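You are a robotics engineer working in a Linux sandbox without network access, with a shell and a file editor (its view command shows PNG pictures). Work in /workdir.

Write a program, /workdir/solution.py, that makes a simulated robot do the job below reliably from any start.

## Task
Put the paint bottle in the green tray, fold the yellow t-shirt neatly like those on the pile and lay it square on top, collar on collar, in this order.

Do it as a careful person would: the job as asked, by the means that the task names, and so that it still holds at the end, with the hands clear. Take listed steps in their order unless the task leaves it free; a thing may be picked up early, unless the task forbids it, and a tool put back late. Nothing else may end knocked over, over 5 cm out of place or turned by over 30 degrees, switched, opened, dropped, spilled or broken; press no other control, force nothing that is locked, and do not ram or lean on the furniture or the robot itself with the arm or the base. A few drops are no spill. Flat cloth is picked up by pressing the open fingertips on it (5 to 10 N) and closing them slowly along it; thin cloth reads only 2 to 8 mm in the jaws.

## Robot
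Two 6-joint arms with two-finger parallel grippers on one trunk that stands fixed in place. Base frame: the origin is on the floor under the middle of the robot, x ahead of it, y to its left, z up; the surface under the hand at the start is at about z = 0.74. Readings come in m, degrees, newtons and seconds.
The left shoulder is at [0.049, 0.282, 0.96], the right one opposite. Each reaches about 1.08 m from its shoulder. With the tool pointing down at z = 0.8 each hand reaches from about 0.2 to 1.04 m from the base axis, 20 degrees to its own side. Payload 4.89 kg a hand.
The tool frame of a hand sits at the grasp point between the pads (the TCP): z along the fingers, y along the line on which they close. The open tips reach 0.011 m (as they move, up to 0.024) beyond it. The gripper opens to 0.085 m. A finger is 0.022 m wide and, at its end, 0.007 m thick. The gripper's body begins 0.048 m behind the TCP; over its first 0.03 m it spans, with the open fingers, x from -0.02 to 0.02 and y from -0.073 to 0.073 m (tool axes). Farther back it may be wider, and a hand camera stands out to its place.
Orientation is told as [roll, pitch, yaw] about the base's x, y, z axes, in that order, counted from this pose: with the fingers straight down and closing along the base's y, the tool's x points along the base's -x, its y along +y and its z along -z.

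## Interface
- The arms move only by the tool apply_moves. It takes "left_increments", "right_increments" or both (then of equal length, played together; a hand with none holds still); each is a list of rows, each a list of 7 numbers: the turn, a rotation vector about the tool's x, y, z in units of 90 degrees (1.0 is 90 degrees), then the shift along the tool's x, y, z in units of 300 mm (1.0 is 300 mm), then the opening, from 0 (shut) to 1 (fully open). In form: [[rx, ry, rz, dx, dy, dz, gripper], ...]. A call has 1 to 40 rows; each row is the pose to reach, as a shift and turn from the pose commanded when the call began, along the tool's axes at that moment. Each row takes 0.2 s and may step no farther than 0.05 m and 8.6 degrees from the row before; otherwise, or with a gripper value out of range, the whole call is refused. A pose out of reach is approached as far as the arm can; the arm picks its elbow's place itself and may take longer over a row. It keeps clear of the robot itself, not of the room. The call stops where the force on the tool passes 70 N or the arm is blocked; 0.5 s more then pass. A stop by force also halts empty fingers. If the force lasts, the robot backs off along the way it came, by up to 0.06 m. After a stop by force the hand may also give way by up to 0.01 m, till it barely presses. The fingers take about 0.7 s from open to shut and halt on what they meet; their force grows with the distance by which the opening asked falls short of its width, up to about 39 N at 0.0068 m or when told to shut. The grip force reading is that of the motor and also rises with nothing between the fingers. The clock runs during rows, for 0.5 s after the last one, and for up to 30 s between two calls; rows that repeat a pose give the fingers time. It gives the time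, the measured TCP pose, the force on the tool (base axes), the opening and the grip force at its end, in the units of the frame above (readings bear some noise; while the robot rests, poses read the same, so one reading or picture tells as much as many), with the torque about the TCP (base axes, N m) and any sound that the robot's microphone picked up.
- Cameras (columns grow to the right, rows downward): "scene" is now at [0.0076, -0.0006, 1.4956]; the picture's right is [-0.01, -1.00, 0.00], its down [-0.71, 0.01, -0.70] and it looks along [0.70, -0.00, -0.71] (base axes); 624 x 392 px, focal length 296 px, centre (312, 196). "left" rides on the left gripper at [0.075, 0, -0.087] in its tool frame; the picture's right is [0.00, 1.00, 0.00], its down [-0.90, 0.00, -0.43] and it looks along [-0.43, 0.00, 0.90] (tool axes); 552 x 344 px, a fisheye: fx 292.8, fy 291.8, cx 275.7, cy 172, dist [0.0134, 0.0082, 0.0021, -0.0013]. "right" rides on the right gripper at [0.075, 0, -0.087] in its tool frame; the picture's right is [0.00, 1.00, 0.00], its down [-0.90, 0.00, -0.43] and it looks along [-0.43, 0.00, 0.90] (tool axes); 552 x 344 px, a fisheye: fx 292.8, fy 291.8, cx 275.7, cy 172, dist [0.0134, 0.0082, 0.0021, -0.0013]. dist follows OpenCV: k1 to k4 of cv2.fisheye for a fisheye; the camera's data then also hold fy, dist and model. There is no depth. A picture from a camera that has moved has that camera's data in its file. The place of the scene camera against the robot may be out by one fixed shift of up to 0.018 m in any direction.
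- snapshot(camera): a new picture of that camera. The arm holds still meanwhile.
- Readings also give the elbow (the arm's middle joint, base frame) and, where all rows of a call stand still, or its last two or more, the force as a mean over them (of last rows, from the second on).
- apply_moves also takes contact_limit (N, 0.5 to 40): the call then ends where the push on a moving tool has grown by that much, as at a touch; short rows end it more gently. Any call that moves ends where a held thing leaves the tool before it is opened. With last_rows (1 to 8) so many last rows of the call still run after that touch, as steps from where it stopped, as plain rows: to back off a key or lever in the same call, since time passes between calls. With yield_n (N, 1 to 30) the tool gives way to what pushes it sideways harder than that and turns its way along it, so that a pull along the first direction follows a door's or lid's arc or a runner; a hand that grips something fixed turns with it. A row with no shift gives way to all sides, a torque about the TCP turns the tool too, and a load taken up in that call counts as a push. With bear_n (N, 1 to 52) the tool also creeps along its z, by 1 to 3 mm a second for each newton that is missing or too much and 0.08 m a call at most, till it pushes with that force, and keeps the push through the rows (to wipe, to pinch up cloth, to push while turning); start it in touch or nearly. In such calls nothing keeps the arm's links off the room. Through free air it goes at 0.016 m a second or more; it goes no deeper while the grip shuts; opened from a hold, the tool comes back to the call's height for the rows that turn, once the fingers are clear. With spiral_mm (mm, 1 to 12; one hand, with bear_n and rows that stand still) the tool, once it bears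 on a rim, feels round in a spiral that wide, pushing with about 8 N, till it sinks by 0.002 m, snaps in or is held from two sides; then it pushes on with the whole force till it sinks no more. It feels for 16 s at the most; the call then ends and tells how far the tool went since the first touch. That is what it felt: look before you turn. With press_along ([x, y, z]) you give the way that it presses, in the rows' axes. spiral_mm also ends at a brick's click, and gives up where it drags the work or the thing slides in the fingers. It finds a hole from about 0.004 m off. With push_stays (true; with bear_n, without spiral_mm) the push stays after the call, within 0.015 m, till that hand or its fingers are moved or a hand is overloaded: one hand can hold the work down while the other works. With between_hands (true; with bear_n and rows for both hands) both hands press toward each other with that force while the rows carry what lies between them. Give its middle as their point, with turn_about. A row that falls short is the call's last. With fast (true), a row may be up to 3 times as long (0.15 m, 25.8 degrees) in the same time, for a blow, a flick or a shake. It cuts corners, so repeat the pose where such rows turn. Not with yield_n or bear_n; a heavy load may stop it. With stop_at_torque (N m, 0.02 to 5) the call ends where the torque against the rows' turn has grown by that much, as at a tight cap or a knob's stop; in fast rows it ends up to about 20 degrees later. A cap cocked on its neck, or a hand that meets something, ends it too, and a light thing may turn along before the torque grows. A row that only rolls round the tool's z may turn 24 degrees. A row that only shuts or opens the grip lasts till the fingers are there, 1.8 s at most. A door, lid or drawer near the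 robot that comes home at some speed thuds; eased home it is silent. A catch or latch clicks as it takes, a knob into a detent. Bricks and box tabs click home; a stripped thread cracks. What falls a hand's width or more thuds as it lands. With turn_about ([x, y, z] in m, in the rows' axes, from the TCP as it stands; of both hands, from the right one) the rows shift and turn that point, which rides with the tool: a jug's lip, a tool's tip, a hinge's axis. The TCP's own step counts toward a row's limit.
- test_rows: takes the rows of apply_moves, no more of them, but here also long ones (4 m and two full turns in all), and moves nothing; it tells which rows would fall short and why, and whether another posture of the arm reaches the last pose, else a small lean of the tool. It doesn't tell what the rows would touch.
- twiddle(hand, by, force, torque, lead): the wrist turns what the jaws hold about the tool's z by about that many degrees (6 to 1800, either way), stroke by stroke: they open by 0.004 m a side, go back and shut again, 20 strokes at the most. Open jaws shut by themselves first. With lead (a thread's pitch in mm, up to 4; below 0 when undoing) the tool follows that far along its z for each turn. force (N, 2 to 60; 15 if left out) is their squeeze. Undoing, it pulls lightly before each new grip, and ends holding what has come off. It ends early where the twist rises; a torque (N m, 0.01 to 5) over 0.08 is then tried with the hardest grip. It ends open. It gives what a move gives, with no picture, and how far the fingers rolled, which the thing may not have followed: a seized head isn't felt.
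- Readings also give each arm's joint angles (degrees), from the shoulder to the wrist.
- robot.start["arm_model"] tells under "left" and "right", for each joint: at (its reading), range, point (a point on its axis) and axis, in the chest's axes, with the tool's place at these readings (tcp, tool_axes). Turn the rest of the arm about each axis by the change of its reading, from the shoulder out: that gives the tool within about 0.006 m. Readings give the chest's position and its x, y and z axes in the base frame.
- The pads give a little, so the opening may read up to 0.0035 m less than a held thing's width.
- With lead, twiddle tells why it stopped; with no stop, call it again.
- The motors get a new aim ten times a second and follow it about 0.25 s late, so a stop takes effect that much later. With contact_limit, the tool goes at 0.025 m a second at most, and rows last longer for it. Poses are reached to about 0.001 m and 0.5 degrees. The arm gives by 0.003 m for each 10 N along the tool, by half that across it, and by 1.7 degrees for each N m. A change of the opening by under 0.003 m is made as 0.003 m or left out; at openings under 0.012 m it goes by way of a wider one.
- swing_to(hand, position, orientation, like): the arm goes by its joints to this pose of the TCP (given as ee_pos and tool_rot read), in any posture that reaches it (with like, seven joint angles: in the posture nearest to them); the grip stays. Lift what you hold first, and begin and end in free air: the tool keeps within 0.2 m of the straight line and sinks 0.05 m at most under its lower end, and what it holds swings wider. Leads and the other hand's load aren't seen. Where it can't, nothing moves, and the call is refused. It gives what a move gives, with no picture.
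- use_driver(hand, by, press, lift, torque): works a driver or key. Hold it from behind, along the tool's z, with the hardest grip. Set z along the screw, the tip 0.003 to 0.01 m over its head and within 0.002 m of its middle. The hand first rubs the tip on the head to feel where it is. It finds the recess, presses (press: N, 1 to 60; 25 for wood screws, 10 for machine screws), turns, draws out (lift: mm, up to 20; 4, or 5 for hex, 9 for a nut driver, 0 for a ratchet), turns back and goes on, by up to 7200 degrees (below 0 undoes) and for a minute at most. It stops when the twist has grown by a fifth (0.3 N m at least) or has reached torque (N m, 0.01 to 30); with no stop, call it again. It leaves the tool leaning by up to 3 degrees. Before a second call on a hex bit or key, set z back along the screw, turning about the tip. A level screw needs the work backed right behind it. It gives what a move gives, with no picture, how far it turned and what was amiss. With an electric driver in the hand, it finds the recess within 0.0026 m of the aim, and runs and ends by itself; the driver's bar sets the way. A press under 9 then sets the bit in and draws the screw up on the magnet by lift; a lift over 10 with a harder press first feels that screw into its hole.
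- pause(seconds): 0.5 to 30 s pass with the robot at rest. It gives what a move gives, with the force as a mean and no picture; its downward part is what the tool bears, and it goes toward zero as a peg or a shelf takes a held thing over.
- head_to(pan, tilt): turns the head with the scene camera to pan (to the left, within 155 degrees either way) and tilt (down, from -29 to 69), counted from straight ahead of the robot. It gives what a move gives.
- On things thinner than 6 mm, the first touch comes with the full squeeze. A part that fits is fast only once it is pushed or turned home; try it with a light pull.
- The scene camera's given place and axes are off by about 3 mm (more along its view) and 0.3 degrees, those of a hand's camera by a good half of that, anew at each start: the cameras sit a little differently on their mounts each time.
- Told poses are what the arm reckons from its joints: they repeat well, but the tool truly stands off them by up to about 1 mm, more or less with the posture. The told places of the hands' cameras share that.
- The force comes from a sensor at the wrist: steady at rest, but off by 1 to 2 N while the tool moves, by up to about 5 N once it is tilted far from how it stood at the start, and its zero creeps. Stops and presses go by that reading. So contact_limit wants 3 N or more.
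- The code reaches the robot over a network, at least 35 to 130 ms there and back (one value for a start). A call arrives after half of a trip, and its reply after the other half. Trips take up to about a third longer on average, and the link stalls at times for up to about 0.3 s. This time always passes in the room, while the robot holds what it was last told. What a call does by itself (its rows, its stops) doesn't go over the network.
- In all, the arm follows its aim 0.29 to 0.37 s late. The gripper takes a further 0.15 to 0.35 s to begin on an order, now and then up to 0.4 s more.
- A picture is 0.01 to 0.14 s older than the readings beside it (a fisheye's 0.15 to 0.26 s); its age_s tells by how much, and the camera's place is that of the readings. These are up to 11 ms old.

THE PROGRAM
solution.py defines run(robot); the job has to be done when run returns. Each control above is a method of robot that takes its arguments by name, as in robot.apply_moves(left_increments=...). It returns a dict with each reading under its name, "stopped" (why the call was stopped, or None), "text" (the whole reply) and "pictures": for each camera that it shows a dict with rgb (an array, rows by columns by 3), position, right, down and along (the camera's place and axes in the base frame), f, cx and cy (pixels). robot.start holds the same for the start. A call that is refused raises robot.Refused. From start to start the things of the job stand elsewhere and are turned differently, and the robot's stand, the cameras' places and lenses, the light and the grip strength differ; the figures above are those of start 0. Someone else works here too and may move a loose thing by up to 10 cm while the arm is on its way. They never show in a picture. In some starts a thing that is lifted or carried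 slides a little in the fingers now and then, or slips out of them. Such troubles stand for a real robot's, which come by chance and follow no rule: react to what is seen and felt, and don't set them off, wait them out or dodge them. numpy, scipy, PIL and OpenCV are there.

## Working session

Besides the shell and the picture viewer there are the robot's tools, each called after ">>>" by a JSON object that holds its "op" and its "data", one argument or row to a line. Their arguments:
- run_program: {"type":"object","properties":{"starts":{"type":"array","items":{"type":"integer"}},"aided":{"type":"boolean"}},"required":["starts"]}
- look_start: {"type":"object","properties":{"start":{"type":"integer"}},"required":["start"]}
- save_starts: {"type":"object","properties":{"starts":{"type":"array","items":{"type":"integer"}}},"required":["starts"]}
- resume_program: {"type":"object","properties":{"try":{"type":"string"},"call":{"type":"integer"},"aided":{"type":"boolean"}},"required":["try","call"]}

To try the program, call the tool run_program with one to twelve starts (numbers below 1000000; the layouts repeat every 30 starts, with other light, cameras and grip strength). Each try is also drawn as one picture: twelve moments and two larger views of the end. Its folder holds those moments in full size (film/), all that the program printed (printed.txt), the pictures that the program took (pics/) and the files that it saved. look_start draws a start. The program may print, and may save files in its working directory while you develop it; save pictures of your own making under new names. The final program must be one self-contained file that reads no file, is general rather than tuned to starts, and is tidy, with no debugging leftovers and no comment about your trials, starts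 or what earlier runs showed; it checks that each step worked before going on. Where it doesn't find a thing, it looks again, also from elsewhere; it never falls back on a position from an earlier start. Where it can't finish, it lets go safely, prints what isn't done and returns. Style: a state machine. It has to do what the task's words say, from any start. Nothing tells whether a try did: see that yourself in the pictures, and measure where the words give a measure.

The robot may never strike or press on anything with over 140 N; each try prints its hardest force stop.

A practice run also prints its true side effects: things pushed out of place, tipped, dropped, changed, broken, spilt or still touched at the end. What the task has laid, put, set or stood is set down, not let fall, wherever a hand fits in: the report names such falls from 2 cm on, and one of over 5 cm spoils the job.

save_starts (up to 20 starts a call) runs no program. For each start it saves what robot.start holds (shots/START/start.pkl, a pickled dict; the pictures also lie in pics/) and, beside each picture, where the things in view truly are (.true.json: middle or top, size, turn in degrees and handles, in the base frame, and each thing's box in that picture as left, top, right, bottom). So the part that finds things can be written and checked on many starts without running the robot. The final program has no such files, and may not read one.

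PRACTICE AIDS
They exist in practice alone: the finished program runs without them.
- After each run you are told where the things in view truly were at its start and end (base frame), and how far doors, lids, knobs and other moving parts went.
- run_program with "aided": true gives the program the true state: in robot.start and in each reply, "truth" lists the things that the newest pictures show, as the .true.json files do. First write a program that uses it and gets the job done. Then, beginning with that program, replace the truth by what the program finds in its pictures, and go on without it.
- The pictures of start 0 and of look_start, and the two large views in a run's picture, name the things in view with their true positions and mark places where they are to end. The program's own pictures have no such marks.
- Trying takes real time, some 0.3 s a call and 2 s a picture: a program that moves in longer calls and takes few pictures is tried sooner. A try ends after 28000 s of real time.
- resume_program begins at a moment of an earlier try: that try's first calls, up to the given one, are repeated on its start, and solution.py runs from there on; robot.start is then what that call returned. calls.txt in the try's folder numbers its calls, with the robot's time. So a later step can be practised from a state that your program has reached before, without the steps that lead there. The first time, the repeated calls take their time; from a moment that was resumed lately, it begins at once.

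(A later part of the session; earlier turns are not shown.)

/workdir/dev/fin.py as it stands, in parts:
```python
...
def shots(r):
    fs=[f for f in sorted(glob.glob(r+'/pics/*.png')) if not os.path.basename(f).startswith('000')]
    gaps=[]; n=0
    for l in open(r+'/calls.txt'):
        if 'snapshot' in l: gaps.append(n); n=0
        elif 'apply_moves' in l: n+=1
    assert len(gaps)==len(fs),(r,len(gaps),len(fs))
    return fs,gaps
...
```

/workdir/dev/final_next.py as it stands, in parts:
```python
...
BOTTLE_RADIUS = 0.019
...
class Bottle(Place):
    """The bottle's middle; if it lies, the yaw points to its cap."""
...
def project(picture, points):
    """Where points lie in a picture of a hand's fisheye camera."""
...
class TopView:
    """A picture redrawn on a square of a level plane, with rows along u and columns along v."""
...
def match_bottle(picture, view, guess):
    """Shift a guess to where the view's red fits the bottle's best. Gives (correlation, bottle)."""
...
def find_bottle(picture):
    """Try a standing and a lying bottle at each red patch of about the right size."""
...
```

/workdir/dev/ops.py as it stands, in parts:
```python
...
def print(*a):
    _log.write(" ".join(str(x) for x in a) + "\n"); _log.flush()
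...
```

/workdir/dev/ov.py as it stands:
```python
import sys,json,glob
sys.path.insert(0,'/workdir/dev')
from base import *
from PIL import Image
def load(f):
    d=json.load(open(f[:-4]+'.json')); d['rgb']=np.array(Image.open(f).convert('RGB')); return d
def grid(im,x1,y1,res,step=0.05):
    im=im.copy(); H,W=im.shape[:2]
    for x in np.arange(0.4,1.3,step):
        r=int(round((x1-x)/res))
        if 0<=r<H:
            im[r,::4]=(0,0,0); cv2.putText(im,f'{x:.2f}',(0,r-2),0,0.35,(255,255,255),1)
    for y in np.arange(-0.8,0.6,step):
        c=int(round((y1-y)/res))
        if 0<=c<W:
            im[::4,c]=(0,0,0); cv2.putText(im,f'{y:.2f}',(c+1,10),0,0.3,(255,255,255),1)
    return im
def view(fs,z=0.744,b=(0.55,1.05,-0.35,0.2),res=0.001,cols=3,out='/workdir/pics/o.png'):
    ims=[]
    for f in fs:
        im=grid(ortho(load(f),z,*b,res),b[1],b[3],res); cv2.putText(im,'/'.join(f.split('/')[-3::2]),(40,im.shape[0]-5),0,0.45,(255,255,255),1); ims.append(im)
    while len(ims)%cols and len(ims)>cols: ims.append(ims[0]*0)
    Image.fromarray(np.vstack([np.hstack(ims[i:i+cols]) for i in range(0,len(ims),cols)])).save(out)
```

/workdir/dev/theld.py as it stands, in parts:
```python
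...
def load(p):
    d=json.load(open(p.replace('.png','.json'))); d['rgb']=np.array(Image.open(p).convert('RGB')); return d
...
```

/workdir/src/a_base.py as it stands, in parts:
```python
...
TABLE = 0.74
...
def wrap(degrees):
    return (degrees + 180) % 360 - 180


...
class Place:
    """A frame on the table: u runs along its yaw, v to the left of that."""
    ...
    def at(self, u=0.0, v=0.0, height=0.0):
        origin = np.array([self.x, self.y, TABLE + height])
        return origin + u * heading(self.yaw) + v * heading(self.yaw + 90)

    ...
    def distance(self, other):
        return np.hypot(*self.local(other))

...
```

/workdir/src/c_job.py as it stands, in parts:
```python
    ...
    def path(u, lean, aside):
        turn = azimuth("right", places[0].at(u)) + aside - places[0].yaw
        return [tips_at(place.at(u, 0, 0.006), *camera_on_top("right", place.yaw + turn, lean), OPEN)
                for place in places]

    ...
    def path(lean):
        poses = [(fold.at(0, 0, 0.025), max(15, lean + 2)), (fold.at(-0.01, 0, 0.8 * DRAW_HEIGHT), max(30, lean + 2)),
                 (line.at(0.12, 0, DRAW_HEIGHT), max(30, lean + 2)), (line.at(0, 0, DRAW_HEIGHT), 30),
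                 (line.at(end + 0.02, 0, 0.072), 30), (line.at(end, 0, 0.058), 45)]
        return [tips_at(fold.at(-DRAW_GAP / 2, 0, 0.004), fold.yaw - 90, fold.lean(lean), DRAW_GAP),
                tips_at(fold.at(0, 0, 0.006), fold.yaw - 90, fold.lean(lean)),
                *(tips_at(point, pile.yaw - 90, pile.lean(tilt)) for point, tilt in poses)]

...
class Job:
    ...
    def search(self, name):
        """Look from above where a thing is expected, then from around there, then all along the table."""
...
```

```bash
cd /workdir && ls runs/034_start3172 | head -80 && tail -40 runs/034_start3172/log.txt && tail -40 runs/034_start3172/calls.txt | cut -c1-160 && cat dev/wrap.py dev/v34.py dev/v24.py dev/tsee2.py
```

```text
calls.txt
film
film.png
log.txt
pics
printed.txt
solution.py
v01_tray.pkl
v02_paintbottle.pkl
v03_tray.pkl
v04_paintbottle.pkl
v05_tray.pkl
v06_paintbottle.pkl
v07_tray.pkl
v08_paintbottle.pkl
v09_tray.pkl
v10_paintbottle.pkl
v11_tray.pkl
v12_paintbottle.pkl
v13_tray.pkl
v14_paintbottle.pkl
v15_tray.pkl
v16_paintbottle.pkl
v17_tray.pkl
v18_paintbottle.pkl
v19_tray.pkl
v20_paintbottle.pkl
v21_tray.pkl
v22_paintbottle.pkl
v23_tray.pkl
v24_paintbottle.pkl
v25_tray.pkl
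v26_paintbottle.pkl
v27_tray.pkl
v28_paintbottle.pkl
v29_tray.pkl
v30_paintbottle.pkl
v31_tray.pkl
v32_paintbottle.pkl
v33_tray.pkl
v34_paintbottle.pkl
v35_tray.pkl
v36_paintbottle.pkl
v37_tray.pkl
v38_paintbottle.pkl
v39_tray.pkl
v40_paintbottle.pkl
v41_tray.pkl
v42_paintbottle.pkl
v43_tray.pkl
v44_paintbottle.pkl
v45_tray.pkl
v46_paintbottle.pkl
v47_tray.pkl
v48_paintbottle.pkl
v49_tray.pkl
v50_paintbottle.pkl
v51_tray.pkl
v52_paintbottle.pkl
v53_tray.pkl
v54_paintbottle.pkl
v55_tray.pkl
v56_paintbottle.pkl
v57_tray.pkl
v58_paintbottle.pkl
v59_tray.pkl
v60_paintbottle.pkl
  mv 765.5 let_go None | l [0.7184, 0.1942, 0.9303] [-0.1, -34.6, -109.7] F[-0.3, -1.5, 0.3] g0.0703 | r [0.55, -0.4997, 1.0] [-0.1, 0.0, -60.3] F[0.1, 0.8, -0.3] g0.0851 
SEE 777.5 (1281 s) 43 tray x=0.7162 y=0.2607 yaw=22.0729 TRUE [{'centre': [0.719, 0.261, 0.75], 'yaw': -68.0, 'tilt': 0, 'size': [0.11, 0.15, 0.02]}] 
SEE 781.0 (1287 s) 44 paint bottle x=0.6971 y=0.1353 yaw=70.0 upright=0.0 TRUE [{'centre': [0.69, 0.117, 0.76], 'yaw': -24.0, 'tilt': 89, 'size': [0.038, 0.038, 0.1]}] 
  mv 794.6 let_go None | l [0.7194, 0.1939, 0.8618] [0.0, -34.7, -110.2] F[-0.4, -1.7, 0.6] g0.0703 | r [0.5501, -0.5003, 1.0] [0.3, -0.2, -59.8] F[1.1, 0.4, 0.2] g0.0851 
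  mv 795.7 let_go None | l [0.7196, 0.1942, 0.9304] [0.1, -34.6, -110.1] F[-0.3, -1.9, 0.2] g0.0703 | r [0.5502, -0.5003, 1.0] [0.3, -0.2, -59.8] F[0.6, 0.1, 0.0] g0.0851 
SEE 807.6 (1333 s) 45 tray x=0.7182 y=0.2615 yaw=22.1292 TRUE [{'centre': [0.719, 0.261, 0.75], 'yaw': -68.0, 'tilt': 0, 'size': [0.11, 0.15, 0.02]}] 
SEE 811.1 (1340 s) 46 paint bottle x=0.6969 y=0.1354 yaw=70.0 upright=0.0 TRUE [{'centre': [0.69, 0.117, 0.76], 'yaw': -24.0, 'tilt': 89, 'size': [0.038, 0.038, 0.1]}] 
  mv 824.6 let_go None | l [0.7183, 0.1943, 0.8614] [-0.3, -35.2, -109.8] F[-0.2, -1.7, 0.5] g0.0703 | r [0.5502, -0.5001, 1.0] [-0.1, 0.0, -59.8] F[0.6, 0.0, -0.6] g0.0851 
  mv 825.7 let_go None | l [0.7183, 0.1943, 0.9295] [-0.3, -35.1, -109.7] F[-0.2, -1.8, 0.2] g0.0703 | r [0.5504, -0.5001, 1.0] [-0.1, 0.0, -59.8] F[0.9, 0.6, -0.4] g0.0851 
SEE 837.0 (1381 s) 47 tray x=0.7151 y=0.2594 yaw=21.977 TRUE [{'centre': [0.719, 0.261, 0.75], 'yaw': -68.0, 'tilt': 0, 'size': [0.11, 0.15, 0.02]}] 
SEE 840.5 (1387 s) 48 paint bottle x=0.6971 y=0.1355 yaw=70.0 upright=0.0 TRUE [{'centre': [0.69, 0.117, 0.76], 'yaw': -24.0, 'tilt': 89, 'size': [0.038, 0.038, 0.1]}] 
  mv 854.0 let_go None | l [0.7189, 0.195, 0.8613] [0.2, -34.6, -110.0] F[-0.6, -2.0, 0.5] g0.0703 | r [0.5502, -0.5001, 1.0] [-0.1, 0.0, -60.3] F[0.8, -0.1, -0.4] g0.0851 
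  mv 855.1 let_go None | l [0.7197, 0.1951, 0.9297] [0.2, -34.5, -109.9] F[-0.1, -1.6, 0.2] g0.0703 | r [0.5504, -0.5, 1.0] [-0.1, 0.0, -60.3] F[0.3, 0.0, -0.5] g0.0851 
SEE 867.0 (1427 s) 49 tray x=0.7165 y=0.2602 yaw=22.038 TRUE [{'centre': [0.719, 0.261, 0.75], 'yaw': -68.0, 'tilt': 0, 'size': [0.11, 0.15, 0.02]}] 
SEE 870.5 (1433 s) 50 paint bottle x=0.6961 y=0.1353 yaw=70.0 upright=0.0 TRUE [{'centre': [0.69, 0.117, 0.76], 'yaw': -24.0, 'tilt': 89, 'size': [0.038, 0.038, 0.1]}] 
  mv 884.0 let_go None | l [0.7184, 0.1946, 0.8618] [0.0, -34.7, -110.2] F[-0.2, -2.2, 0.6] g0.0703 | r [0.5495, -0.5002, 0.9999] [-0.1, 0.1, -59.8] F[0.6, 0.2, -0.4] g0.0851 
  mv 885.0 let_go None | l [0.7182, 0.1944, 0.93] [0.1, -34.6, -110.2] F[-0.4, -1.9, -0.4] g0.0703 | r [0.5499, -0.5, 0.9997] [-0.1, 0.1, -59.8] F[0.2, 0.4, -0.2] g0.0851 
SEE 897.0 (1479 s) 51 tray x=0.7164 y=0.2602 yaw=22.0936 TRUE [{'centre': [0.719, 0.261, 0.75], 'yaw': -68.0, 'tilt': 0, 'size': [0.11, 0.15, 0.02]}] 
SEE 900.5 (1486 s) 52 paint bottle x=0.6972 y=0.1347 yaw=70.0 upright=0.0 TRUE [{'centre': [0.69, 0.117, 0.76], 'yaw': -24.0, 'tilt': 89, 'size': [0.038, 0.038, 0.1]}] 
  mv 914.0 let_go None | l [0.719, 0.1942, 0.8616] [-0.2, -34.8, -110.2] F[0.1, -1.9, 0.3] g0.0703 | r [0.5498, -0.5, 0.9998] [-0.1, 0.1, -60.3] F[1.0, -0.1, 0.5] g0.0851 
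  mv 915.0 let_go None | l [0.7198, 0.1943, 0.9297] [-0.2, -34.7, -110.1] F[-0.4, -1.9, -0.5] g0.0703 | r [0.55, -0.4999, 0.9997] [-0.1, 0.1, -60.3] F[0.4, 0.3, -0.3] g0.0851 
SEE 927.0 (1530 s) 53 tray x=0.7175 y=0.2611 yaw=21.9671 TRUE [{'centre': [0.719, 0.261, 0.75], 'yaw': -68.0, 'tilt': 0, 'size': [0.11, 0.15, 0.02]}] 
SEE 930.5 (1536 s) 54 paint bottle x=0.6972 y=0.1348 yaw=70.0 upright=0.0 TRUE [{'centre': [0.69, 0.117, 0.76], 'yaw': -24.0, 'tilt': 89, 'size': [0.038, 0.038, 0.1]}] 
  mv 944.0 let_go None | l [0.7189, 0.1938, 0.8616] [-0.2, -34.9, -109.6] F[-0.2, -1.7, 0.5] g0.0703 | r [0.5508, -0.5, 0.9998] [0.3, -0.2, -59.8] F[0.6, -0.1, 0.6] g0.0851 
  mv 945.0 let_go None | l [0.719, 0.195, 0.93] [-0.2, -34.8, -109.5] F[-0.6, -2.1, -0.3] g0.0703 | r [0.5509, -0.4999, 0.9997] [0.3, -0.2, -59.8] F[0.5, 0.0, 0.0] g0.0851 
SEE 957.0 (1576 s) 55 tray x=0.717 y=0.2596 yaw=22.0165 TRUE [{'centre': [0.719, 0.261, 0.75], 'yaw': -68.0, 'tilt': 0, 'size': [0.11, 0.15, 0.02]}] 
SEE 960.6 (1582 s) 56 paint bottle x=0.6968 y=0.1352 yaw=70.0 upright=0.0 TRUE [{'centre': [0.69, 0.117, 0.76], 'yaw': -24.0, 'tilt': 89, 'size': [0.038, 0.038, 0.1]}] 
  mv 974.1 let_go None | l [0.7179, 0.1941, 0.8611] [-0.5, -35.1, -109.7] F[-0.5, -2.0, 0.7] g0.0703 | r [0.5499, -0.4997, 1.0009] [-0.1, 0.1, -59.8] F[1.5, 0.1, 0.3] g0.0851 
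  mv 975.2 let_go None | l [0.7174, 0.194, 0.9301] [0.1, -34.9, -110.0] F[-0.3, -2.0, -0.3] g0.0703 | r [0.55, -0.4996, 1.0008] [-0.1, 0.1, -59.8] F[1.7, 0.0, 0.7] g0.0851 
SEE 986.5 (1626 s) 57 tray x=0.7165 y=0.26 yaw=21.882 TRUE [{'centre': [0.719, 0.261, 0.75], 'yaw': -68.0, 'tilt': 0, 'size': [0.11, 0.15, 0.02]}] 
SEE 990.0 (1631 s) 58 paint bottle x=0.6974 y=0.1353 yaw=70.0 upright=0.0 TRUE [{'centre': [0.69, 0.117, 0.76], 'yaw': -24.0, 'tilt': 89, 'size': [0.038, 0.038, 0.1]}] 
  mv 1003.5 let_go None | l [0.7192, 0.195, 0.8611] [0.1, -34.9, -110.0] F[-0.3, -1.7, 0.5] g0.0703 | r [0.5495, -0.4998, 0.9997] [-0.1, 0.1, -60.3] F[0.2, 0.1, 0.0] g0.0851 
  mv 1004.6 let_go None | l [0.7191, 0.1947, 0.9299] [0.1, -34.9, -110.0] F[0.0, -2.1, 0.3] g0.0703 | r [0.5497, -0.4998, 0.9997] [-0.1, 0.1, -60.3] F[0.6, 0.5, -0.2] g0.0851 
SEE 1015.9 (1672 s) 59 tray x=0.7164 y=0.2593 yaw=22.0205 TRUE [{'centre': [0.719, 0.261, 0.75], 'yaw': -68.0, 'tilt': 0, 'size': [0.11, 0.15, 0.02]}] 
SEE 1019.4 (1679 s) 60 paint bottle x=0.6971 y=0.1352 yaw=70.0 upright=0.0 TRUE [{'centre': [0.69, 0.117, 0.76], 'yaw': -24.0, 'tilt': 89, 'size': [0.038, 0.038, 0.1]}] 
  mv 1032.9 let_go None | l [0.7189, 0.1942, 0.8616] [-0.3, -35.0, -109.6] F[0.0, -1.9, 0.8] g0.0703 | r [0.5496, -0.4998, 0.9996] [0.2, -0.1, -59.9] F[0.7, -0.3, -0.2] g0.0851 
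  mv 1034.0 let_go None | l [0.719, 0.1943, 0.9297] [-0.3, -34.9, -109.6] F[-0.4, -1.8, 0.5] g0.0703 | r [0.5497, -0.4997, 0.9995] [0.2, -0.1, -59.9] F[0.8, -0.3, -0.2] g0.0851 
  mv 1035.4 let_go None | l [0.7191, 0.1943, 0.93] [-0.3, -35.0, -109.6] F[-0.2, -1.9, 0.5] g0.0703 | r [0.5496, -0.4998, 0.9996] [0.2, -0.1, -59.9] F[0.6, -0.3, -0.3] g0.0851 
  mv 1036.3 let_go None | l [0.7191, 0.1943, 0.93] [-0.3, -35.0, -109.6] F[-0.1, -2.0, 0.5] g0.0703 | r [0.5496, -0.4998, 0.9996] [0.2, -0.1, -59.9] F[0.6, -0.5, -0.1] g0.0851 
END real 1703.8412780761719
406 956.0 s apply_moves
407 957.0 s pause
408 957.1 s snapshot
409 959.5 s apply_moves
410 960.6 s pause
411 960.6 s snapshot
412 970.0 s apply_moves
413 971.5 s apply_moves
414 972.5 s pause
415 972.6 s snapshot
416 974.1 s apply_moves
417 975.2 s apply_moves
418 983.8 s apply_moves
419 985.5 s apply_moves
420 986.5 s pause
421 986.6 s snapshot
422 989.0 s apply_moves
423 990.0 s pause
424 990.1 s snapshot
425 999.4 s apply_moves
426 1000.9 s apply_moves
427 1001.9 s pause
428 1002.0 s snapshot
429 1003.5 s apply_moves
430 1004.6 s apply_moves
431 1013.2 s apply_moves
432 1014.9 s apply_moves
433 1015.9 s pause
434 1016.0 s snapshot
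435 1018.4 s apply_moves
436 1019.4 s pause
437 1019.5 s snapshot
438 1028.8 s apply_moves
439 1030.3 s apply_moves
440 1031.3 s pause
441 1031.4 s snapshot
442 1032.9 s apply_moves
443 1034.0 s apply_moves
444 1035.4 s apply_moves
445 1036.3 s apply_moves


# ---- dev wrapper
import os, time, traceback
_log = open("log.txt", "w"); _T0 = time.time(); START = int(os.getcwd().split("start")[-1].split("_")[0])
def log(*a): _log.write(" ".join(str(x) for x in a) + "\n"); _log.flush()
def _where(): return ">".join(f.name for f in traceback.extract_stack()[:-2] if f.name not in ("run", "go", "move", "_run", "<module>", "_move", "_locate", "main") and "solution" in f.filename)
_om = Arms.move
def _move(s, *a, **k):
    r = _om(s, *a, **k); d = s.reading; w = _where()
    if r or not w.endswith("travel"):
        log("  mv %.1f" % d["t"], w, r, "|", " | ".join(f"{h[0]} {d[h+'_ee_pos']} {d[h+'_tool_rot']} F{d[h+'_force']} g{d[h+'_finger_gap']}" for h in HANDS if any(h in l for l in a)), "SOUND" if "thud" in d["text"] else "")
    return r
Arms.move = _move
def _fmt(p): return "None" if p is None else " ".join(f"{k}={_fmt(v) if isinstance(v, Place) else round(float(v), 4)}" for k, v in vars(p).items() if k != "border")
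_TN = {"paint bottle": "paint bottle", "tray": "green tray", "pile": "folded yellow t-shirt"}
def _truth(r, name):
    tr = r.get("truth") or []; tr = tr if isinstance(tr, list) else tr["things"]
    return [{k: t[k] for k in ("centre", "yaw", "tilt", "own_corners", "neck", "top_z", "size") if k in t} for t in tr if t["name"] == _TN.get(name, "yellow t-shirt")]
_ol = Job.search; _N = [0]
def _save(tag, r):
    import pickle; _N[0] += 1
    p = next(iter(r["pictures"].values())); pickle.dump(p, open("v%02d_%s.pkl" % (_N[0], tag.replace(" ", "")), "wb"))
def _locate(s, name):
    try: r = _ol(s, name)
    finally: _save(name, SNAP[0])
    log("SEE %.1f (%.0f s)" % (s.arms.reading["t"], time.time() - _T0), _N[0], name, _fmt(r), "TRUE", _truth(SNAP[0], name), _truth(SNAP[0], "pile") if name == "stack" else "")
    return r
Job.search = _locate
def side_look(job, tag):
    pile = job.seen["pile"]; yaw = pile.yaw
    job.arms.travel(right=Pose(pile.at(-0.12, 0, 0.2), yaw, pile.lean(20), OPEN))
    job.arms.go({"right": Pose(pile.at(-0.17, 0, 0.07), yaw, pile.lean(75), OPEN)})
    job.arms.picture("right"); _save(tag, SNAP[0]); log("SIDE", tag, _truth(SNAP[0], "s"))
    job.arms.go({"right": Pose(pile.at(-0.14, 0, 0.2), yaw, pile.lean(20), OPEN)})
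_run = run
SNAP = [None]
class _Spy:
    def __init__(s, r): s._r = r
    def __getattr__(s, k): return getattr(s._r, k)
    def snapshot(s, **k): SNAP[0] = s._r.snapshot(**k); return SNAP[0]
def run(robot):
    robot = _Spy(robot)
    try: variant(START)
    except NameError: pass
    try: _run(robot)
    except Exception: log(traceback.format_exc()); raise
    log("END real", time.time() - _T0)


def variant(n):
    global MOST_VISITS, find_tray
    MOST_VISITS = 30
    ob, st, ft = Job.bottle_in_tray, dict(n=0, home=None, back=False), find_tray
    def bit(s):
        r = ob(s)
        st["home"] = st["home"] or s.seen["paint bottle"]
        st["n"] += 1
        if st["n"] > 9 and r: return True
        st["back"] = r
        if r:
            st["tray"] = s.seen["tray"]; s.seen["tray"] = Place(st["home"].x, st["home"].y, 0.0)
        return False
    def bit2(s):
        if st["back"]: s.seen["tray"] = st["tray"]
        st["back"] = False
        return bit(s)
    find_tray = lambda picture, least=0.6: None if st["back"] else ft(picture, least)
    Job.bottle_in_tray = bit2
    Job.fold_sides = lambda s: None
CASE = {2701: ("topple", 0.45, 0), 2702: ("topple", 0.45, 90), 2703: ("topple", 0.5, 180), 2704: ("topple", 0.3, 300), 2705: ("topple", 1, 0), 2706: ("topple", 1, 100),
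        2707: ("drop", 1, 0), 2708: ("drop", 1, 1), 2709: ("fling", 0.4, 0), 2710: ("fling", 0.15, 0)}
_cot = Job.carry_over_tray; DONE = []; AGAIN = []
def carry_over_tray(s, hand, lean):
    if START not in CASE or DONE: return _cot(s, hand, lean)
    DONE.append(1); kind, share, arg = CASE[START]; b, t = s.seen["paint bottle"], s.seen["tray"]; p = b.moved(*share * np.array(b.local(t)))
    if kind == "topple":
        p = p.facing(arg).moved(-0.02); s.carry_to(hand, p, lean); h = bottle_hold(hand, p, lean)
        R = Rotation.from_rotvec(np.radians(32) * np.cross(UP, heading(arg))).as_matrix() @ h.axes; f = R[:, 2]
        ln = np.degrees(np.arccos(-f[2])) * heading(bearing(f)); lv = Rotation.from_rotvec(np.radians(np.cross(UP, ln))).as_matrix() @ R @ TOOL_DOWN
        q = Pose(h.tcp, h.yaw + wrap(bearing(lv[:, 0]) - h.yaw), ln, 0.0); s.arms.move({hand: q}); q = q.shifted(-0.04 * UP); s.arms.move({hand: q})
        s.arms.move({hand: q.opened(OPEN)}, {hand: q.opened(OPEN).withdrawn(0.1)})
    elif kind == "drop":
        s.carry_to(hand, p, lean); s.arms.move({hand: s.arms.pose[hand].opened(0.06)}); AGAIN.extend([1] * arg)
    else:
        e = b.moved(*(share + 0.25) * np.array(b.local(t)))
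        s.arms.move({hand: bottle_hold(hand, p, lean)}, {hand: bottle_hold(hand, e, lean).opened(0.06)}, step=0.03)
    s.seen["paint bottle"] = Place(*s.arms.pose[hand].tcp[:2], 0.0)
    raise Setback("staged " + kind)
Job.carry_over_tray = carry_over_tray
_bit = Job.bottle_in_tray
def bottle_in_tray(s): return _bit(s) and not (AGAIN and AGAIN.pop())
Job.bottle_in_tray = bottle_in_tray
_c = Job.carry
def carry(s, hand, pose):
    try: _c(s, hand, pose)
    finally:
        if START in (2686, 1504): log("   T", _truth(s.arms.robot.snapshot(camera=hand), "paint bottle"))
Job.carry = carry
def fold_sides(s): s.locate("flat t-shirt"); s.not_done.clear()
Job.fold_sides = fold_sides
import sys,glob,types,time,re
sys.path.insert(0,'/workdir/dev')
from ov import load
mod=types.ModuleType('sol'); sys.modules['sol']=mod; G=mod.__dict__
exec(''.join(open(f'/workdir/src/{f}.py').read() for f in ('a_base','b_see','c_job')),G); globals().update({k:v for k,v in G.items() if not k.startswith('__')})
sc=[]; _m=TopView.match
def m(s,*a,**k): r=_m(s,*a,**k); sc.append(round(r[0],2)); return r
TopView.match=m
def fm(p):
    s=str(sc[-1]); sc.clear()
    return 'None '+s if p is None else '%.3f %.3f %.1f'%(p.x,p.y,p.yaw)+(' L%.3f W%.3f m(%.3f,%.3f,%.0f)'%(p.length,p.width,*p.local(p.mark),p.mark.yaw) if hasattr(p,'length') else '')+' s'+s
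if __name__=='__main__':
  for r in sorted(glob.glob('/workdir/runs/019_*')):
    fs=sorted(glob.glob(r+'/pics/*right.png')); t=time.time(); pile=Place(.808,-.48,0)
    print(r[-4:],fm(find_spread(load(fs[1]),STRIP,.01,.011)),'|',fm(find_folded(load(fs[2]),PACKET_LEVEL,pile)),'|',fm(find_folded(load(fs[3]),PACKET_LEVEL,pile)),'|',fm(find_folded(load(fs[4]),STACK_LEVEL)),'%.1f'%(time.time()-t))
```

```bash
cd /workdir && grep -n "SEE" runs/034_start3172/log.txt | sed -n 12,24p | cut -c1-230; ls runs/034_start3172/pics | sed -n 1,400p | grep png | tr '\n' ' ' | cut -c1-1500; cat > dev/tly.py <<'E'
import sys,pickle; sys.path.insert(0,'/workdir/dev')
from tsee2 import *
import cv2
p=pickle.load(open('runs/034_start3172/v18_paintbottle.pkl','rb'))
v=TopView(p,Place(.69,.117,0),.09,BOTTLE_RADIUS,.0005)
pts=Place(.69,.117,0).at(v.u[...,None],v.v[...,None],BOTTLE_RADIUS)
im=cv2.remap(np.asarray(p['rgb']),*project(p,pts),cv2.INTER_LINEAR)
red=np.dstack([np.clip(v.redness*1.5,0,255).astype(np.uint8)]*3)
cv2.imwrite('pics/o.png',np.vstack([np.hstack([im[::-1,::-1],red[::-1,::-1]]),cv2.resize(np.asarray(p['rgb']),(722,450))])[...,::-1])
for yaw in (66,-114,70,-110):
    print(yaw,match_bottle(p,TopView(p,Place(.69,.117,0),.1,BOTTLE_RADIUS,.001),Bottle(.69,.117,yaw,False)))
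E
python3 dev/tly.py
```

```text
52:SEE 250.6 (433 s) 12 paint bottle x=0.7224 y=0.2674 yaw=0.0 upright=1.0 TRUE [{'centre': [0.723, 0.268, 0.794], 'yaw': -25.0, 'tilt': 0, 'size': [0.038, 0.038, 0.1]}] 
63:SEE 299.8 (519 s) 13 tray x=0.7182 y=0.2614 yaw=22.156 TRUE [{'centre': [0.719, 0.261, 0.75], 'yaw': -68.0, 'tilt': 0, 'size': [0.11, 0.15, 0.02]}] 
64:SEE 308.7 (535 s) 14 paint bottle x=0.7021 y=-0.2504 yaw=0.0 upright=1.0 TRUE [{'centre': [0.702, -0.249, 0.79], 'yaw': -61.0, 'tilt': 0, 'size': [0.038, 0.038, 0.1]}] 
75:SEE 351.8 (618 s) 15 tray x=0.7173 y=0.2592 yaw=21.7398 TRUE [{'centre': [0.719, 0.261, 0.75], 'yaw': -68.0, 'tilt': 0, 'size': [0.11, 0.15, 0.02]}] 
76:SEE 354.7 (623 s) 16 paint bottle x=0.7161 y=0.2621 yaw=0.0 upright=1.0 TRUE [{'centre': [0.717, 0.263, 0.794], 'yaw': -27.0, 'tilt': 0, 'size': [0.038, 0.038, 0.1]}] 
84:SEE 388.5 (677 s) 17 tray x=0.7173 y=0.2594 yaw=21.9336 TRUE [{'centre': [0.719, 0.261, 0.75], 'yaw': -68.0, 'tilt': 0, 'size': [0.11, 0.15, 0.02]}] 
85:SEE 394.7 (688 s) 18 paint bottle x=0.6972 y=0.1347 yaw=70.0 upright=0.0 TRUE [{'centre': [0.69, 0.117, 0.76], 'yaw': -24.0, 'tilt': 89, 'size': [0.038, 0.038, 0.1]}] 
88:SEE 421.2 (721 s) 19 tray x=0.7176 y=0.2619 yaw=21.8131 TRUE [{'centre': [0.719, 0.261, 0.75], 'yaw': -68.0, 'tilt': 0, 'size': [0.11, 0.15, 0.02]}] 
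89:SEE 424.7 (727 s) 20 paint bottle x=0.6972 y=0.1345 yaw=70.0 upright=0.0 TRUE [{'centre': [0.69, 0.117, 0.76], 'yaw': -24.0, 'tilt': 89, 'size': [0.038, 0.038, 0.1]}] 
92:SEE 451.2 (767 s) 21 tray x=0.7159 y=0.2595 yaw=21.9624 TRUE [{'centre': [0.719, 0.261, 0.75], 'yaw': -68.0, 'tilt': 0, 'size': [0.11, 0.15, 0.02]}] 
93:SEE 454.8 (775 s) 22 paint bottle x=0.6971 y=0.1352 yaw=70.0 upright=0.0 TRUE [{'centre': [0.69, 0.117, 0.76], 'yaw': -24.0, 'tilt': 89, 'size': [0.038, 0.038, 0.1]}] 
96:SEE 480.6 (818 s) 23 tray x=0.7172 y=0.2603 yaw=21.7794 TRUE [{'centre': [0.719, 0.261, 0.75], 'yaw': -68.0, 'tilt': 0, 'size': [0.11, 0.15, 0.02]}] 
97:SEE 484.2 (825 s) 24 paint bottle x=0.6973 y=0.135 yaw=70.0 upright=0.0 TRUE [{'centre': [0.69, 0.117, 0.76], 'yaw': -24.0, 'tilt': 89, 'size': [0.038, 0.038, 0.1]}] 
000_left.png 000_right.png 000_scene.png 004_right.png 008_right.png 012_left.png 016_right.png 019_right.png 030_left.png 034_right.png 037_right.png 049_right.png 058_left.png 061_left.png 065_right.png 076_right.png 084_left.png 088_right.png 091_right.png 102_right.png 110_left.png 113_left.png 117_right.png 126_left.png 129_left.png 133_right.png 143_right.png 150_left.png 153_right.png 156_right.png 166_right.png 173_left.png 177_left.png 180_right.png 191_left.png 194_left.png 198_left.png 202_left.png 209_left.png 212_left.png 216_left.png 223_left.png 226_left.png 230_left.png 237_left.png 240_left.png 244_left.png 251_left.png 254_left.png 258_left.png 265_left.png 268_left.png 272_left.png 279_left.png 282_left.png 286_left.png 293_left.png 296_left.png 300_left.png 306_left.png 310_left.png 314_left.png 320_left.png 323_left.png 328_left.png 334_left.png 337_left.png 341_left.png 348_left.png 351_left.png 355_left.png 362_left.png 365_left.png 369_left.png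 375_left.png 378_left.png 383_left.png 389_left.png 392_left.png 396_left.png 403_left.png 406_left.png 410_left.png 416_left.png 419_left.png 424_left.png 430_left.png 433_left.png 437_left.png 444_left.png 447_left.png 451_left.png 457_left.png 460_left.png 464_left.png 471_left.png 474_left.png 478_left.png 484_left.png 487_left.png 491_left.png 
66 (0.8134064078330994, Bottle(x=np.float64(0.697), y=np.float64(0.136), yaw=66, upright=False))
-114 (0.8031805753707886, Bottle(x=np.float64(0.688), y=np.float64(0.115), yaw=-114, upright=False))
70 (0.7994698286056519, Bottle(x=np.float64(0.697), y=np.float64(0.136), yaw=70, upright=False))
-110 (0.783172070980072, Bottle(x=np.float64(0.688), y=np.float64(0.115), yaw=-110, upright=False))
```

View /workdir/pics/o.png

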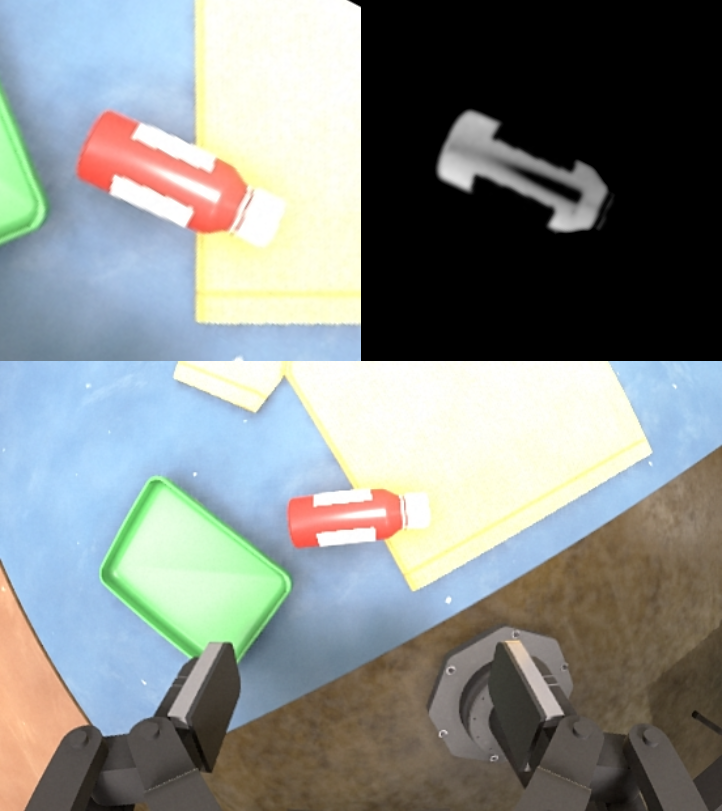

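```bash
cd /workdir; ls runs/034_start3172/pics | sed -n 1,12p; grep -l "'tilt': [4-9][0-9]" runs/0[23]*/log.txt | xargs -I{} sh -c 'echo {}; grep "SEE.*paint bottle.*tilt.: [4-9][0-9]" {} | head -3 | cut -c1-200'; cat dev/tb2.py | head -40; cat dev/ov.py | head -20
```

```text
000_left.json
000_left.png
000_right.json
000_right.png
000_scene.json
000_scene.png
004_right.json
004_right.png
008_right.json
008_right.png
012_left.json
012_left.png
runs/024_start2701/log.txt
SEE 74.1 (133 s) 4 paint bottle x=0.7346 y=-0.039 yaw=20.0 upright=0.0 TRUE [{'centre': [0.731, -0.04, 0.761], 'yaw': -70.0, 'tilt': 91, 'size': [0.038, 0.038, 0.1]}] 
runs/024_start2702/log.txt
SEE 74.9 (144 s) 4 paint bottle x=0.8922 y=-0.0673 yaw=40.0 upright=0.0 TRUE [{'centre': [0.892, -0.071, 0.761], 'yaw': -54.0, 'tilt': 91, 'size': [0.038, 0.038, 0.1]}] 
runs/024_start2703/log.txt
SEE 87.1 (182 s) 4 paint bottle x=0.7318 y=-0.0393 yaw=-170.0 upright=0.0 TRUE [{'centre': [0.733, -0.04, 0.761], 'yaw': -81.0, 'tilt': 91, 'size': [0.038, 0.038, 0.1]}] 
runs/024_start2705/log.txt
SEE 71.0 (116 s) 4 paint bottle x=0.8183 y=0.1945 yaw=10.0 upright=0.0 TRUE [{'centre': [0.815, 0.193, 0.763], 'yaw': -87.0, 'tilt': 90, 'size': [0.038, 0.038, 0.1]}] 
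runs/024_start2708/log.txt
SEE 68.9 (119 s) 4 paint bottle x=0.7954 y=0.3084 yaw=20.0 upright=0.0 TRUE [{'centre': [0.794, 0.307, 0.768], 'yaw': -70.0, 'tilt': 83, 'size': [0.038, 0.038, 0.1]}] 
runs/032_start3126/log.txt
SEE 173.3 (258 s) 8 paint bottle None TRUE [{'centre': [0.641, -0.111, 0.019], 'yaw': 101.0, 'tilt': 90, 'size': [0.038, 0.038, 0.1]}] 
runs/033_start3134/log.txt
SEE 66.3 (121 s) 4 paint bottle x=0.6848 y=-0.309 yaw=-170.0 upright=0.0 TRUE [{'centre': [0.686, -0.309, 0.759], 'yaw': -80.0, 'tilt': 90, 'size': [0.038, 0.038, 0.1]}] 
runs/034_start3172/log.txt
SEE 394.7 (688 s) 18 paint bottle x=0.6972 y=0.1347 yaw=70.0 upright=0.0 TRUE [{'centre': [0.69, 0.117, 0.76], 'yaw': -24.0, 'tilt': 89, 'size': [0.038, 0.038, 0.1]}] 
SEE 424.7 (727 s) 20 paint bottle x=0.6972 y=0.1345 yaw=70.0 upright=0.0 TRUE [{'centre': [0.69, 0.117, 0.76], 'yaw': -24.0, 'tilt': 89, 'size': [0.038, 0.038, 0.1]}] 
SEE 454.8 (775 s) 22 paint bottle x=0.6971 y=0.1352 yaw=70.0 upright=0.0 TRUE [{'centre': [0.69, 0.117, 0.76], 'yaw': -24.0, 'tilt': 89, 'size': [0.038, 0.038, 0.1]}] 
import sys
sys.path.insert(0,'/workdir/dev')
import tsee
from tsee import *
from scipy.optimize import minimize
from PIL import Image
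data=[]
for n in range(30):
    L=layout(n)
    if not L['bottle'] or n==5: continue
    c=L['bottle'][0]['centre']
    p=load(f'/workdir/shots/{n}/pics/000_right.png')
    v=TopView(p,Place(c[0],c[1]),0.09,0.06,0.001)
    data.append((p,Bottle(Place(c[0],c[1]),True),v,np.clip(v.redness,0,None)))
def parts(q):
    a,b,c,d,rs,rc,rl=q*1e-3
    return [((0.0,a),(0.019,0.019),True),((a,b),(rl,rl),False),((b,c),(0.019,0.019),True),((c,d),(0.019,rs),True),((d,0.1),(rc,rc),False)]
def tmpl(p,b,v):
    red=np.zeros((121,121),np.uint8)
    for hull,r in bottle_parts(p,b,0.06): red[v.fill(hull,60)>0]=r
    return cv2.GaussianBlur(red.astype(np.float32),(0,0),1.5)
def score(q,ret=False):
    tsee.BOTTLE_PARTS=parts(q); s=[]
    for p,b,v,im in data:
        r=cv2.matchTemplate(im[20:161,20:161],tmpl(p,b,v),cv2.TM_CCOEFF_NORMED); s.append(r.max() if not ret else (round(float(r.max()),2),np.array(np.unravel_index(r.argmax(),r.shape))-10))
    return s if ret else -np.mean(s)
q=np.array([19,60,71,80,14,15,19.]); print(score(q))
for it in range(6):
    for i in range(7):
        best=min((score(q+d*np.eye(7)[i]),d) for d in (-2,-1,0,1,2)); q[i]+=best[1]
    print(q,best[0])
s=score(q,True); print([x[0] for x in s]); e=np.array([x[1] for x in s]); print(e.mean(0),e.std(0))
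print('constrained')
def sc2(q):
    s=score(q,True); e=np.array([x[1] for x in s]); return -np.mean([x[0] for x in s])+0.004*np.sum(e.mean(0)**2)
q=np.array([16,60,68,80,12,14,19.5])
for it in range(6):
    for i in range(6):
        best=min((sc2(q+d*np.eye(7)[i]),d) for d in (-2,-1,0,1,2)); q[i]+=best[1]
    print(q,best[0])
import sys,json,glob
sys.path.insert(0,'/workdir/dev')
from base import *
from PIL import Image
def load(f):
    d=json.load(open(f[:-4]+'.json')); d['rgb']=np.array(Image.open(f).convert('RGB')); return d
def grid(im,x1,y1,res,step=0.05):
    im=im.copy(); H,W=im.shape[:2]
    for x in np.arange(0.4,1.3,step):
        r=int(round((x1-x)/res))
        if 0<=r<H:
            im[r,::4]=(0,0,0); cv2.putText(im,f'{x:.2f}',(0,r-2),0,0.35,(255,255,255),1)
    for y in np.arange(-0.8,0.6,step):
        c=int(round((y1-y)/res))
        if 0<=c<W:
            im[::4,c]=(0,0,0); cv2.putText(im,f'{y:.2f}',(c+1,10),0,0.3,(255,255,255),1)
    return im
def view(fs,z=0.744,b=(0.55,1.05,-0.35,0.2),res=0.001,cols=3,out='/workdir/pics/o.png'):
    ims=[]
    for f in fs:
```

```bash
cd /workdir && cat > dev/tly.py <<'E'
import sys,pickle,re,os; sys.path.insert(0,'/workdir/dev')
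from tsee2 import *
import cv2, json
def cases():
    out=[]
    for r in ['024_start2701','024_start2702','024_start2703','024_start2705','024_start2706','024_start2708','033_start3134','034_start3172']:
        R='/workdir/runs/'+r; L=open(R+'/log.txt').read().split('\n')
        see=[l for l in L if l.startswith('SEE') and 'paint bottle' in l and re.search(r"tilt': [4-9]\d",l)]
        if not see: print('no lying',r); continue
        t0=float(see[0].split()[1]); tr=eval(see[0].split('TRUE')[1])[0]
        grip=[float(l.split()[1]) for l in L if l.startswith('  mv') and 'grip_bottle' in l and float(l.split()[1])>t0]
        t1=min(grip[0] if grip else 1e9,t0+70)
        T={int(l.split()[0]):float(l.split()[1]) for l in open(R+'/calls.txt') if l.split() and l.split()[0].isdigit()}
        for f in sorted(glob.glob(R+'/pics/*_left.png')+glob.glob(R+'/pics/*_right.png')):
            d=json.load(open(f[:-4]+'.json'))
            out.append((r,f,tr,t0,t1,d))
    return out
if __name__=='__main__':
    c=cases(); print(c[0][5].keys(), len(c))
E
python3 dev/tly.py; head -20 runs/024_start2701/calls.txt; ls runs/024_start2701/pics | grep png | tr '\n' ' '; cat runs/024_start2701/calls.txt | grep -c snapshot
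```

```text
no lying 024_start2706
dict_keys(['position', 'right', 'down', 'along', 'f', 'cx', 'cy', 'fy', 'dist', 'model', 'age_s']) 190
1 7.5 s apply_moves
2 8.5 s pause
3 8.5 s snapshot
4 12.5 s apply_moves
5 13.6 s pause
6 13.6 s snapshot
7 21.5 s apply_moves
8 22.6 s pause
9 22.6 s snapshot
10 30.2 s apply_moves
11 31.2 s pause
12 31.3 s snapshot
13 33.8 s apply_moves
14 34.9 s pause
15 34.9 s snapshot
16 40.1 s apply_moves
17 42.2 s apply_moves
18 43.4 s apply_moves
19 44.2 s apply_moves
20 45.6 s apply_moves
000_left.png 000_right.png 000_scene.png 004_right.png 008_right.png 012_left.png 016_right.png 019_right.png 037_left.png 041_right.png 044_right.png 049_left.png 059_left.png 067_left.png 071_left.png 075_right.png 13
```

```bash
cd /workdir && cat > dev/tly.py <<'E'
import sys,pickle,re,os; sys.path.insert(0,'/workdir/dev')
from tsee2 import *
import cv2, json
def cases():
    out=[]
    for r in ['024_start2701','024_start2702','024_start2703','024_start2705','024_start2708','033_start3134','034_start3172']:
        R='/workdir/runs/'+r; L=open(R+'/log.txt').read().split('\n')
        see=[l for l in L if l.startswith('SEE') and 'paint bottle' in l and re.search(r"tilt': [4-9]\d",l)]
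        t0=float(see[0].split()[1]); tr=eval(see[0].split('TRUE')[1])[0]
        grip=[float(l.split()[1]) for l in L if l.startswith('  mv') and 'grip_bottle' in l and float(l.split()[1])>t0]
        t1=min(grip[0] if grip else 1e9,t0+70)
        T=[float(l.split()[1]) for l in open(R+'/calls.txt') if 'snapshot' in l]
        fs=[f for f in sorted(glob.glob(R+'/pics/*.png')) if not os.path.basename(f).startswith('000')]
        assert len(T)==len(fs),(r,len(T),len(fs))
        out+=[(r,f,tr) for f,t in zip(fs,T) if t0-10<t<t1]
    return out
if __name__=='__main__':
    ims=[]
    for r,f,tr in cases():
        p=load(f); b=find_bottle(p); c=Place(*tr['centre'][:2],0)
        s=''
        if b:
            for turn in (0,180):
                g=replace(b,yaw=wrap(b.yaw+turn)); sc_,m_=match_bottle(p,TopView(p,c,.1,BOTTLE_RADIUS,.001),g)
                s+=' | %.3f d%.0f'%(sc_,1e3*m_.distance(c))
        print(r[4:],f[-13:-4],'h%.2f'%(p['position'][2]-TABLE),b and 'd %.0f yaw %.0f (%.0f) up %d'%(1e3*b.distance(c),b.yaw,tr['yaw']+90,b.upright),s)
        v=TopView(p,c,.08,BOTTLE_RADIUS,.001); pts=c.at(v.u[...,None],v.v[...,None],BOTTLE_RADIUS)
        ims.append(cv2.remap(p['rgb'],*project(p,pts),cv2.INTER_LINEAR)[::-1,::-1])
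    while len(ims)%7: ims.append(ims[0]*0)
    cv2.imwrite('pics/o.png',np.vstack([np.hstack(ims[i:i+7]) for i in range(0,len(ims),7)])[...,::-1])
E
python3 dev/tly.py
```

```text
start2701 041_right h0.30 d 3 yaw 20 (20) up 0  | 0.825 d3 | 0.782 d22
start2701 044_right h0.30 d 4 yaw 20 (20) up 0  | 0.834 d3 | 0.806 d22
start2701 /049_left h0.18 d 2 yaw 20 (20) up 0  | 0.827 d2 | 0.790 d29
start2702 037_right h0.30 None 
start2702 040_right h0.37 d 3 yaw 40 (36) up 0  | 0.794 d3 | 0.758 d21
start2702 044_right h0.30 d 4 yaw 40 (36) up 0  | 0.850 d4 | 0.828 d21
start2703 047_right h0.37 d 3 yaw -170 (9) up 0  | 0.796 d2 | 0.741 d23
start2703 051_right h0.37 d 1 yaw -170 (9) up 0  | 0.845 d1 | 0.786 d23
start2703 055_right h0.30 d 3 yaw -170 (9) up 0  | 0.798 d3 | 0.767 d23
start2703 059_right h0.15 d 1 yaw -170 (9) up 0  | 0.812 d1 | 0.725 d30
start2705 /037_left h0.30 d 4 yaw 10 (3) up 0  | 0.845 d4 | 0.808 d20
start2705 /040_left h0.30 d 4 yaw 10 (3) up 0  | 0.836 d4 | 0.789 d20
start2705 /044_left h0.30 d 4 yaw 10 (3) up 0  | 0.842 d4 | 0.811 d19
start2705 /049_left h0.20 d 2 yaw 10 (3) up 0  | 0.871 d1 | 0.848 d29
start2708 /034_left h0.30 d 2 yaw 20 (20) up 0  | 0.825 d2 | 0.788 d22
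start2708 /037_left h0.30 d 3 yaw 20 (20) up 0  | 0.842 d2 | 0.795 d22
start2708 /041_left h0.30 d 2 yaw 20 (20) up 0  | 0.827 d1 | 0.788 d23
start2708 /046_left h0.18 d 11 yaw 20 (20) up 0  | 0.740 d11 | 0.628 d32
start3134 031_right h0.30 d 1 yaw -170 (10) up 0  | 0.807 d0 | 0.766 d23
start3134 034_right h0.30 d 1 yaw -170 (10) up 0  | 0.849 d1 | 0.818 d22
start3134 038_right h0.15 d 3 yaw -170 (10) up 0  | 0.827 d2 | 0.721 d31
start3172 /191_left h0.30 d 3 yaw -110 (66) up 0  | 0.795 d3 | 0.810 d25
start3172 /194_left h0.30 d 2 yaw -110 (66) up 0  | 0.810 d2 | 0.793 d22
start3172 /198_left h0.30 d 19 yaw 70 (66) up 0  | 0.796 d19 | 0.777 d4
start3172 /202_left h0.15 d 8 yaw -110 (66) up 0  | 0.805 d8 | 0.797 d23
start3172 /209_left h0.30 d 3 yaw -110 (66) up 0  | 0.804 d3 | 0.816 d25
start3172 /212_left h0.30 d 19 yaw 70 (66) up 0  | 0.796 d19 | 0.784 d4
start3172 /216_left h0.15 d 8 yaw -110 (66) up 0  | 0.797 d8 | 0.796 d23
start3172 /223_left h0.30 d 3 yaw -110 (66) up 0  | 0.799 d3 | 0.813 d25
start3172 /226_left h0.30 d 20 yaw 70 (66) up 0  | 0.797 d19 | 0.776 d4
```

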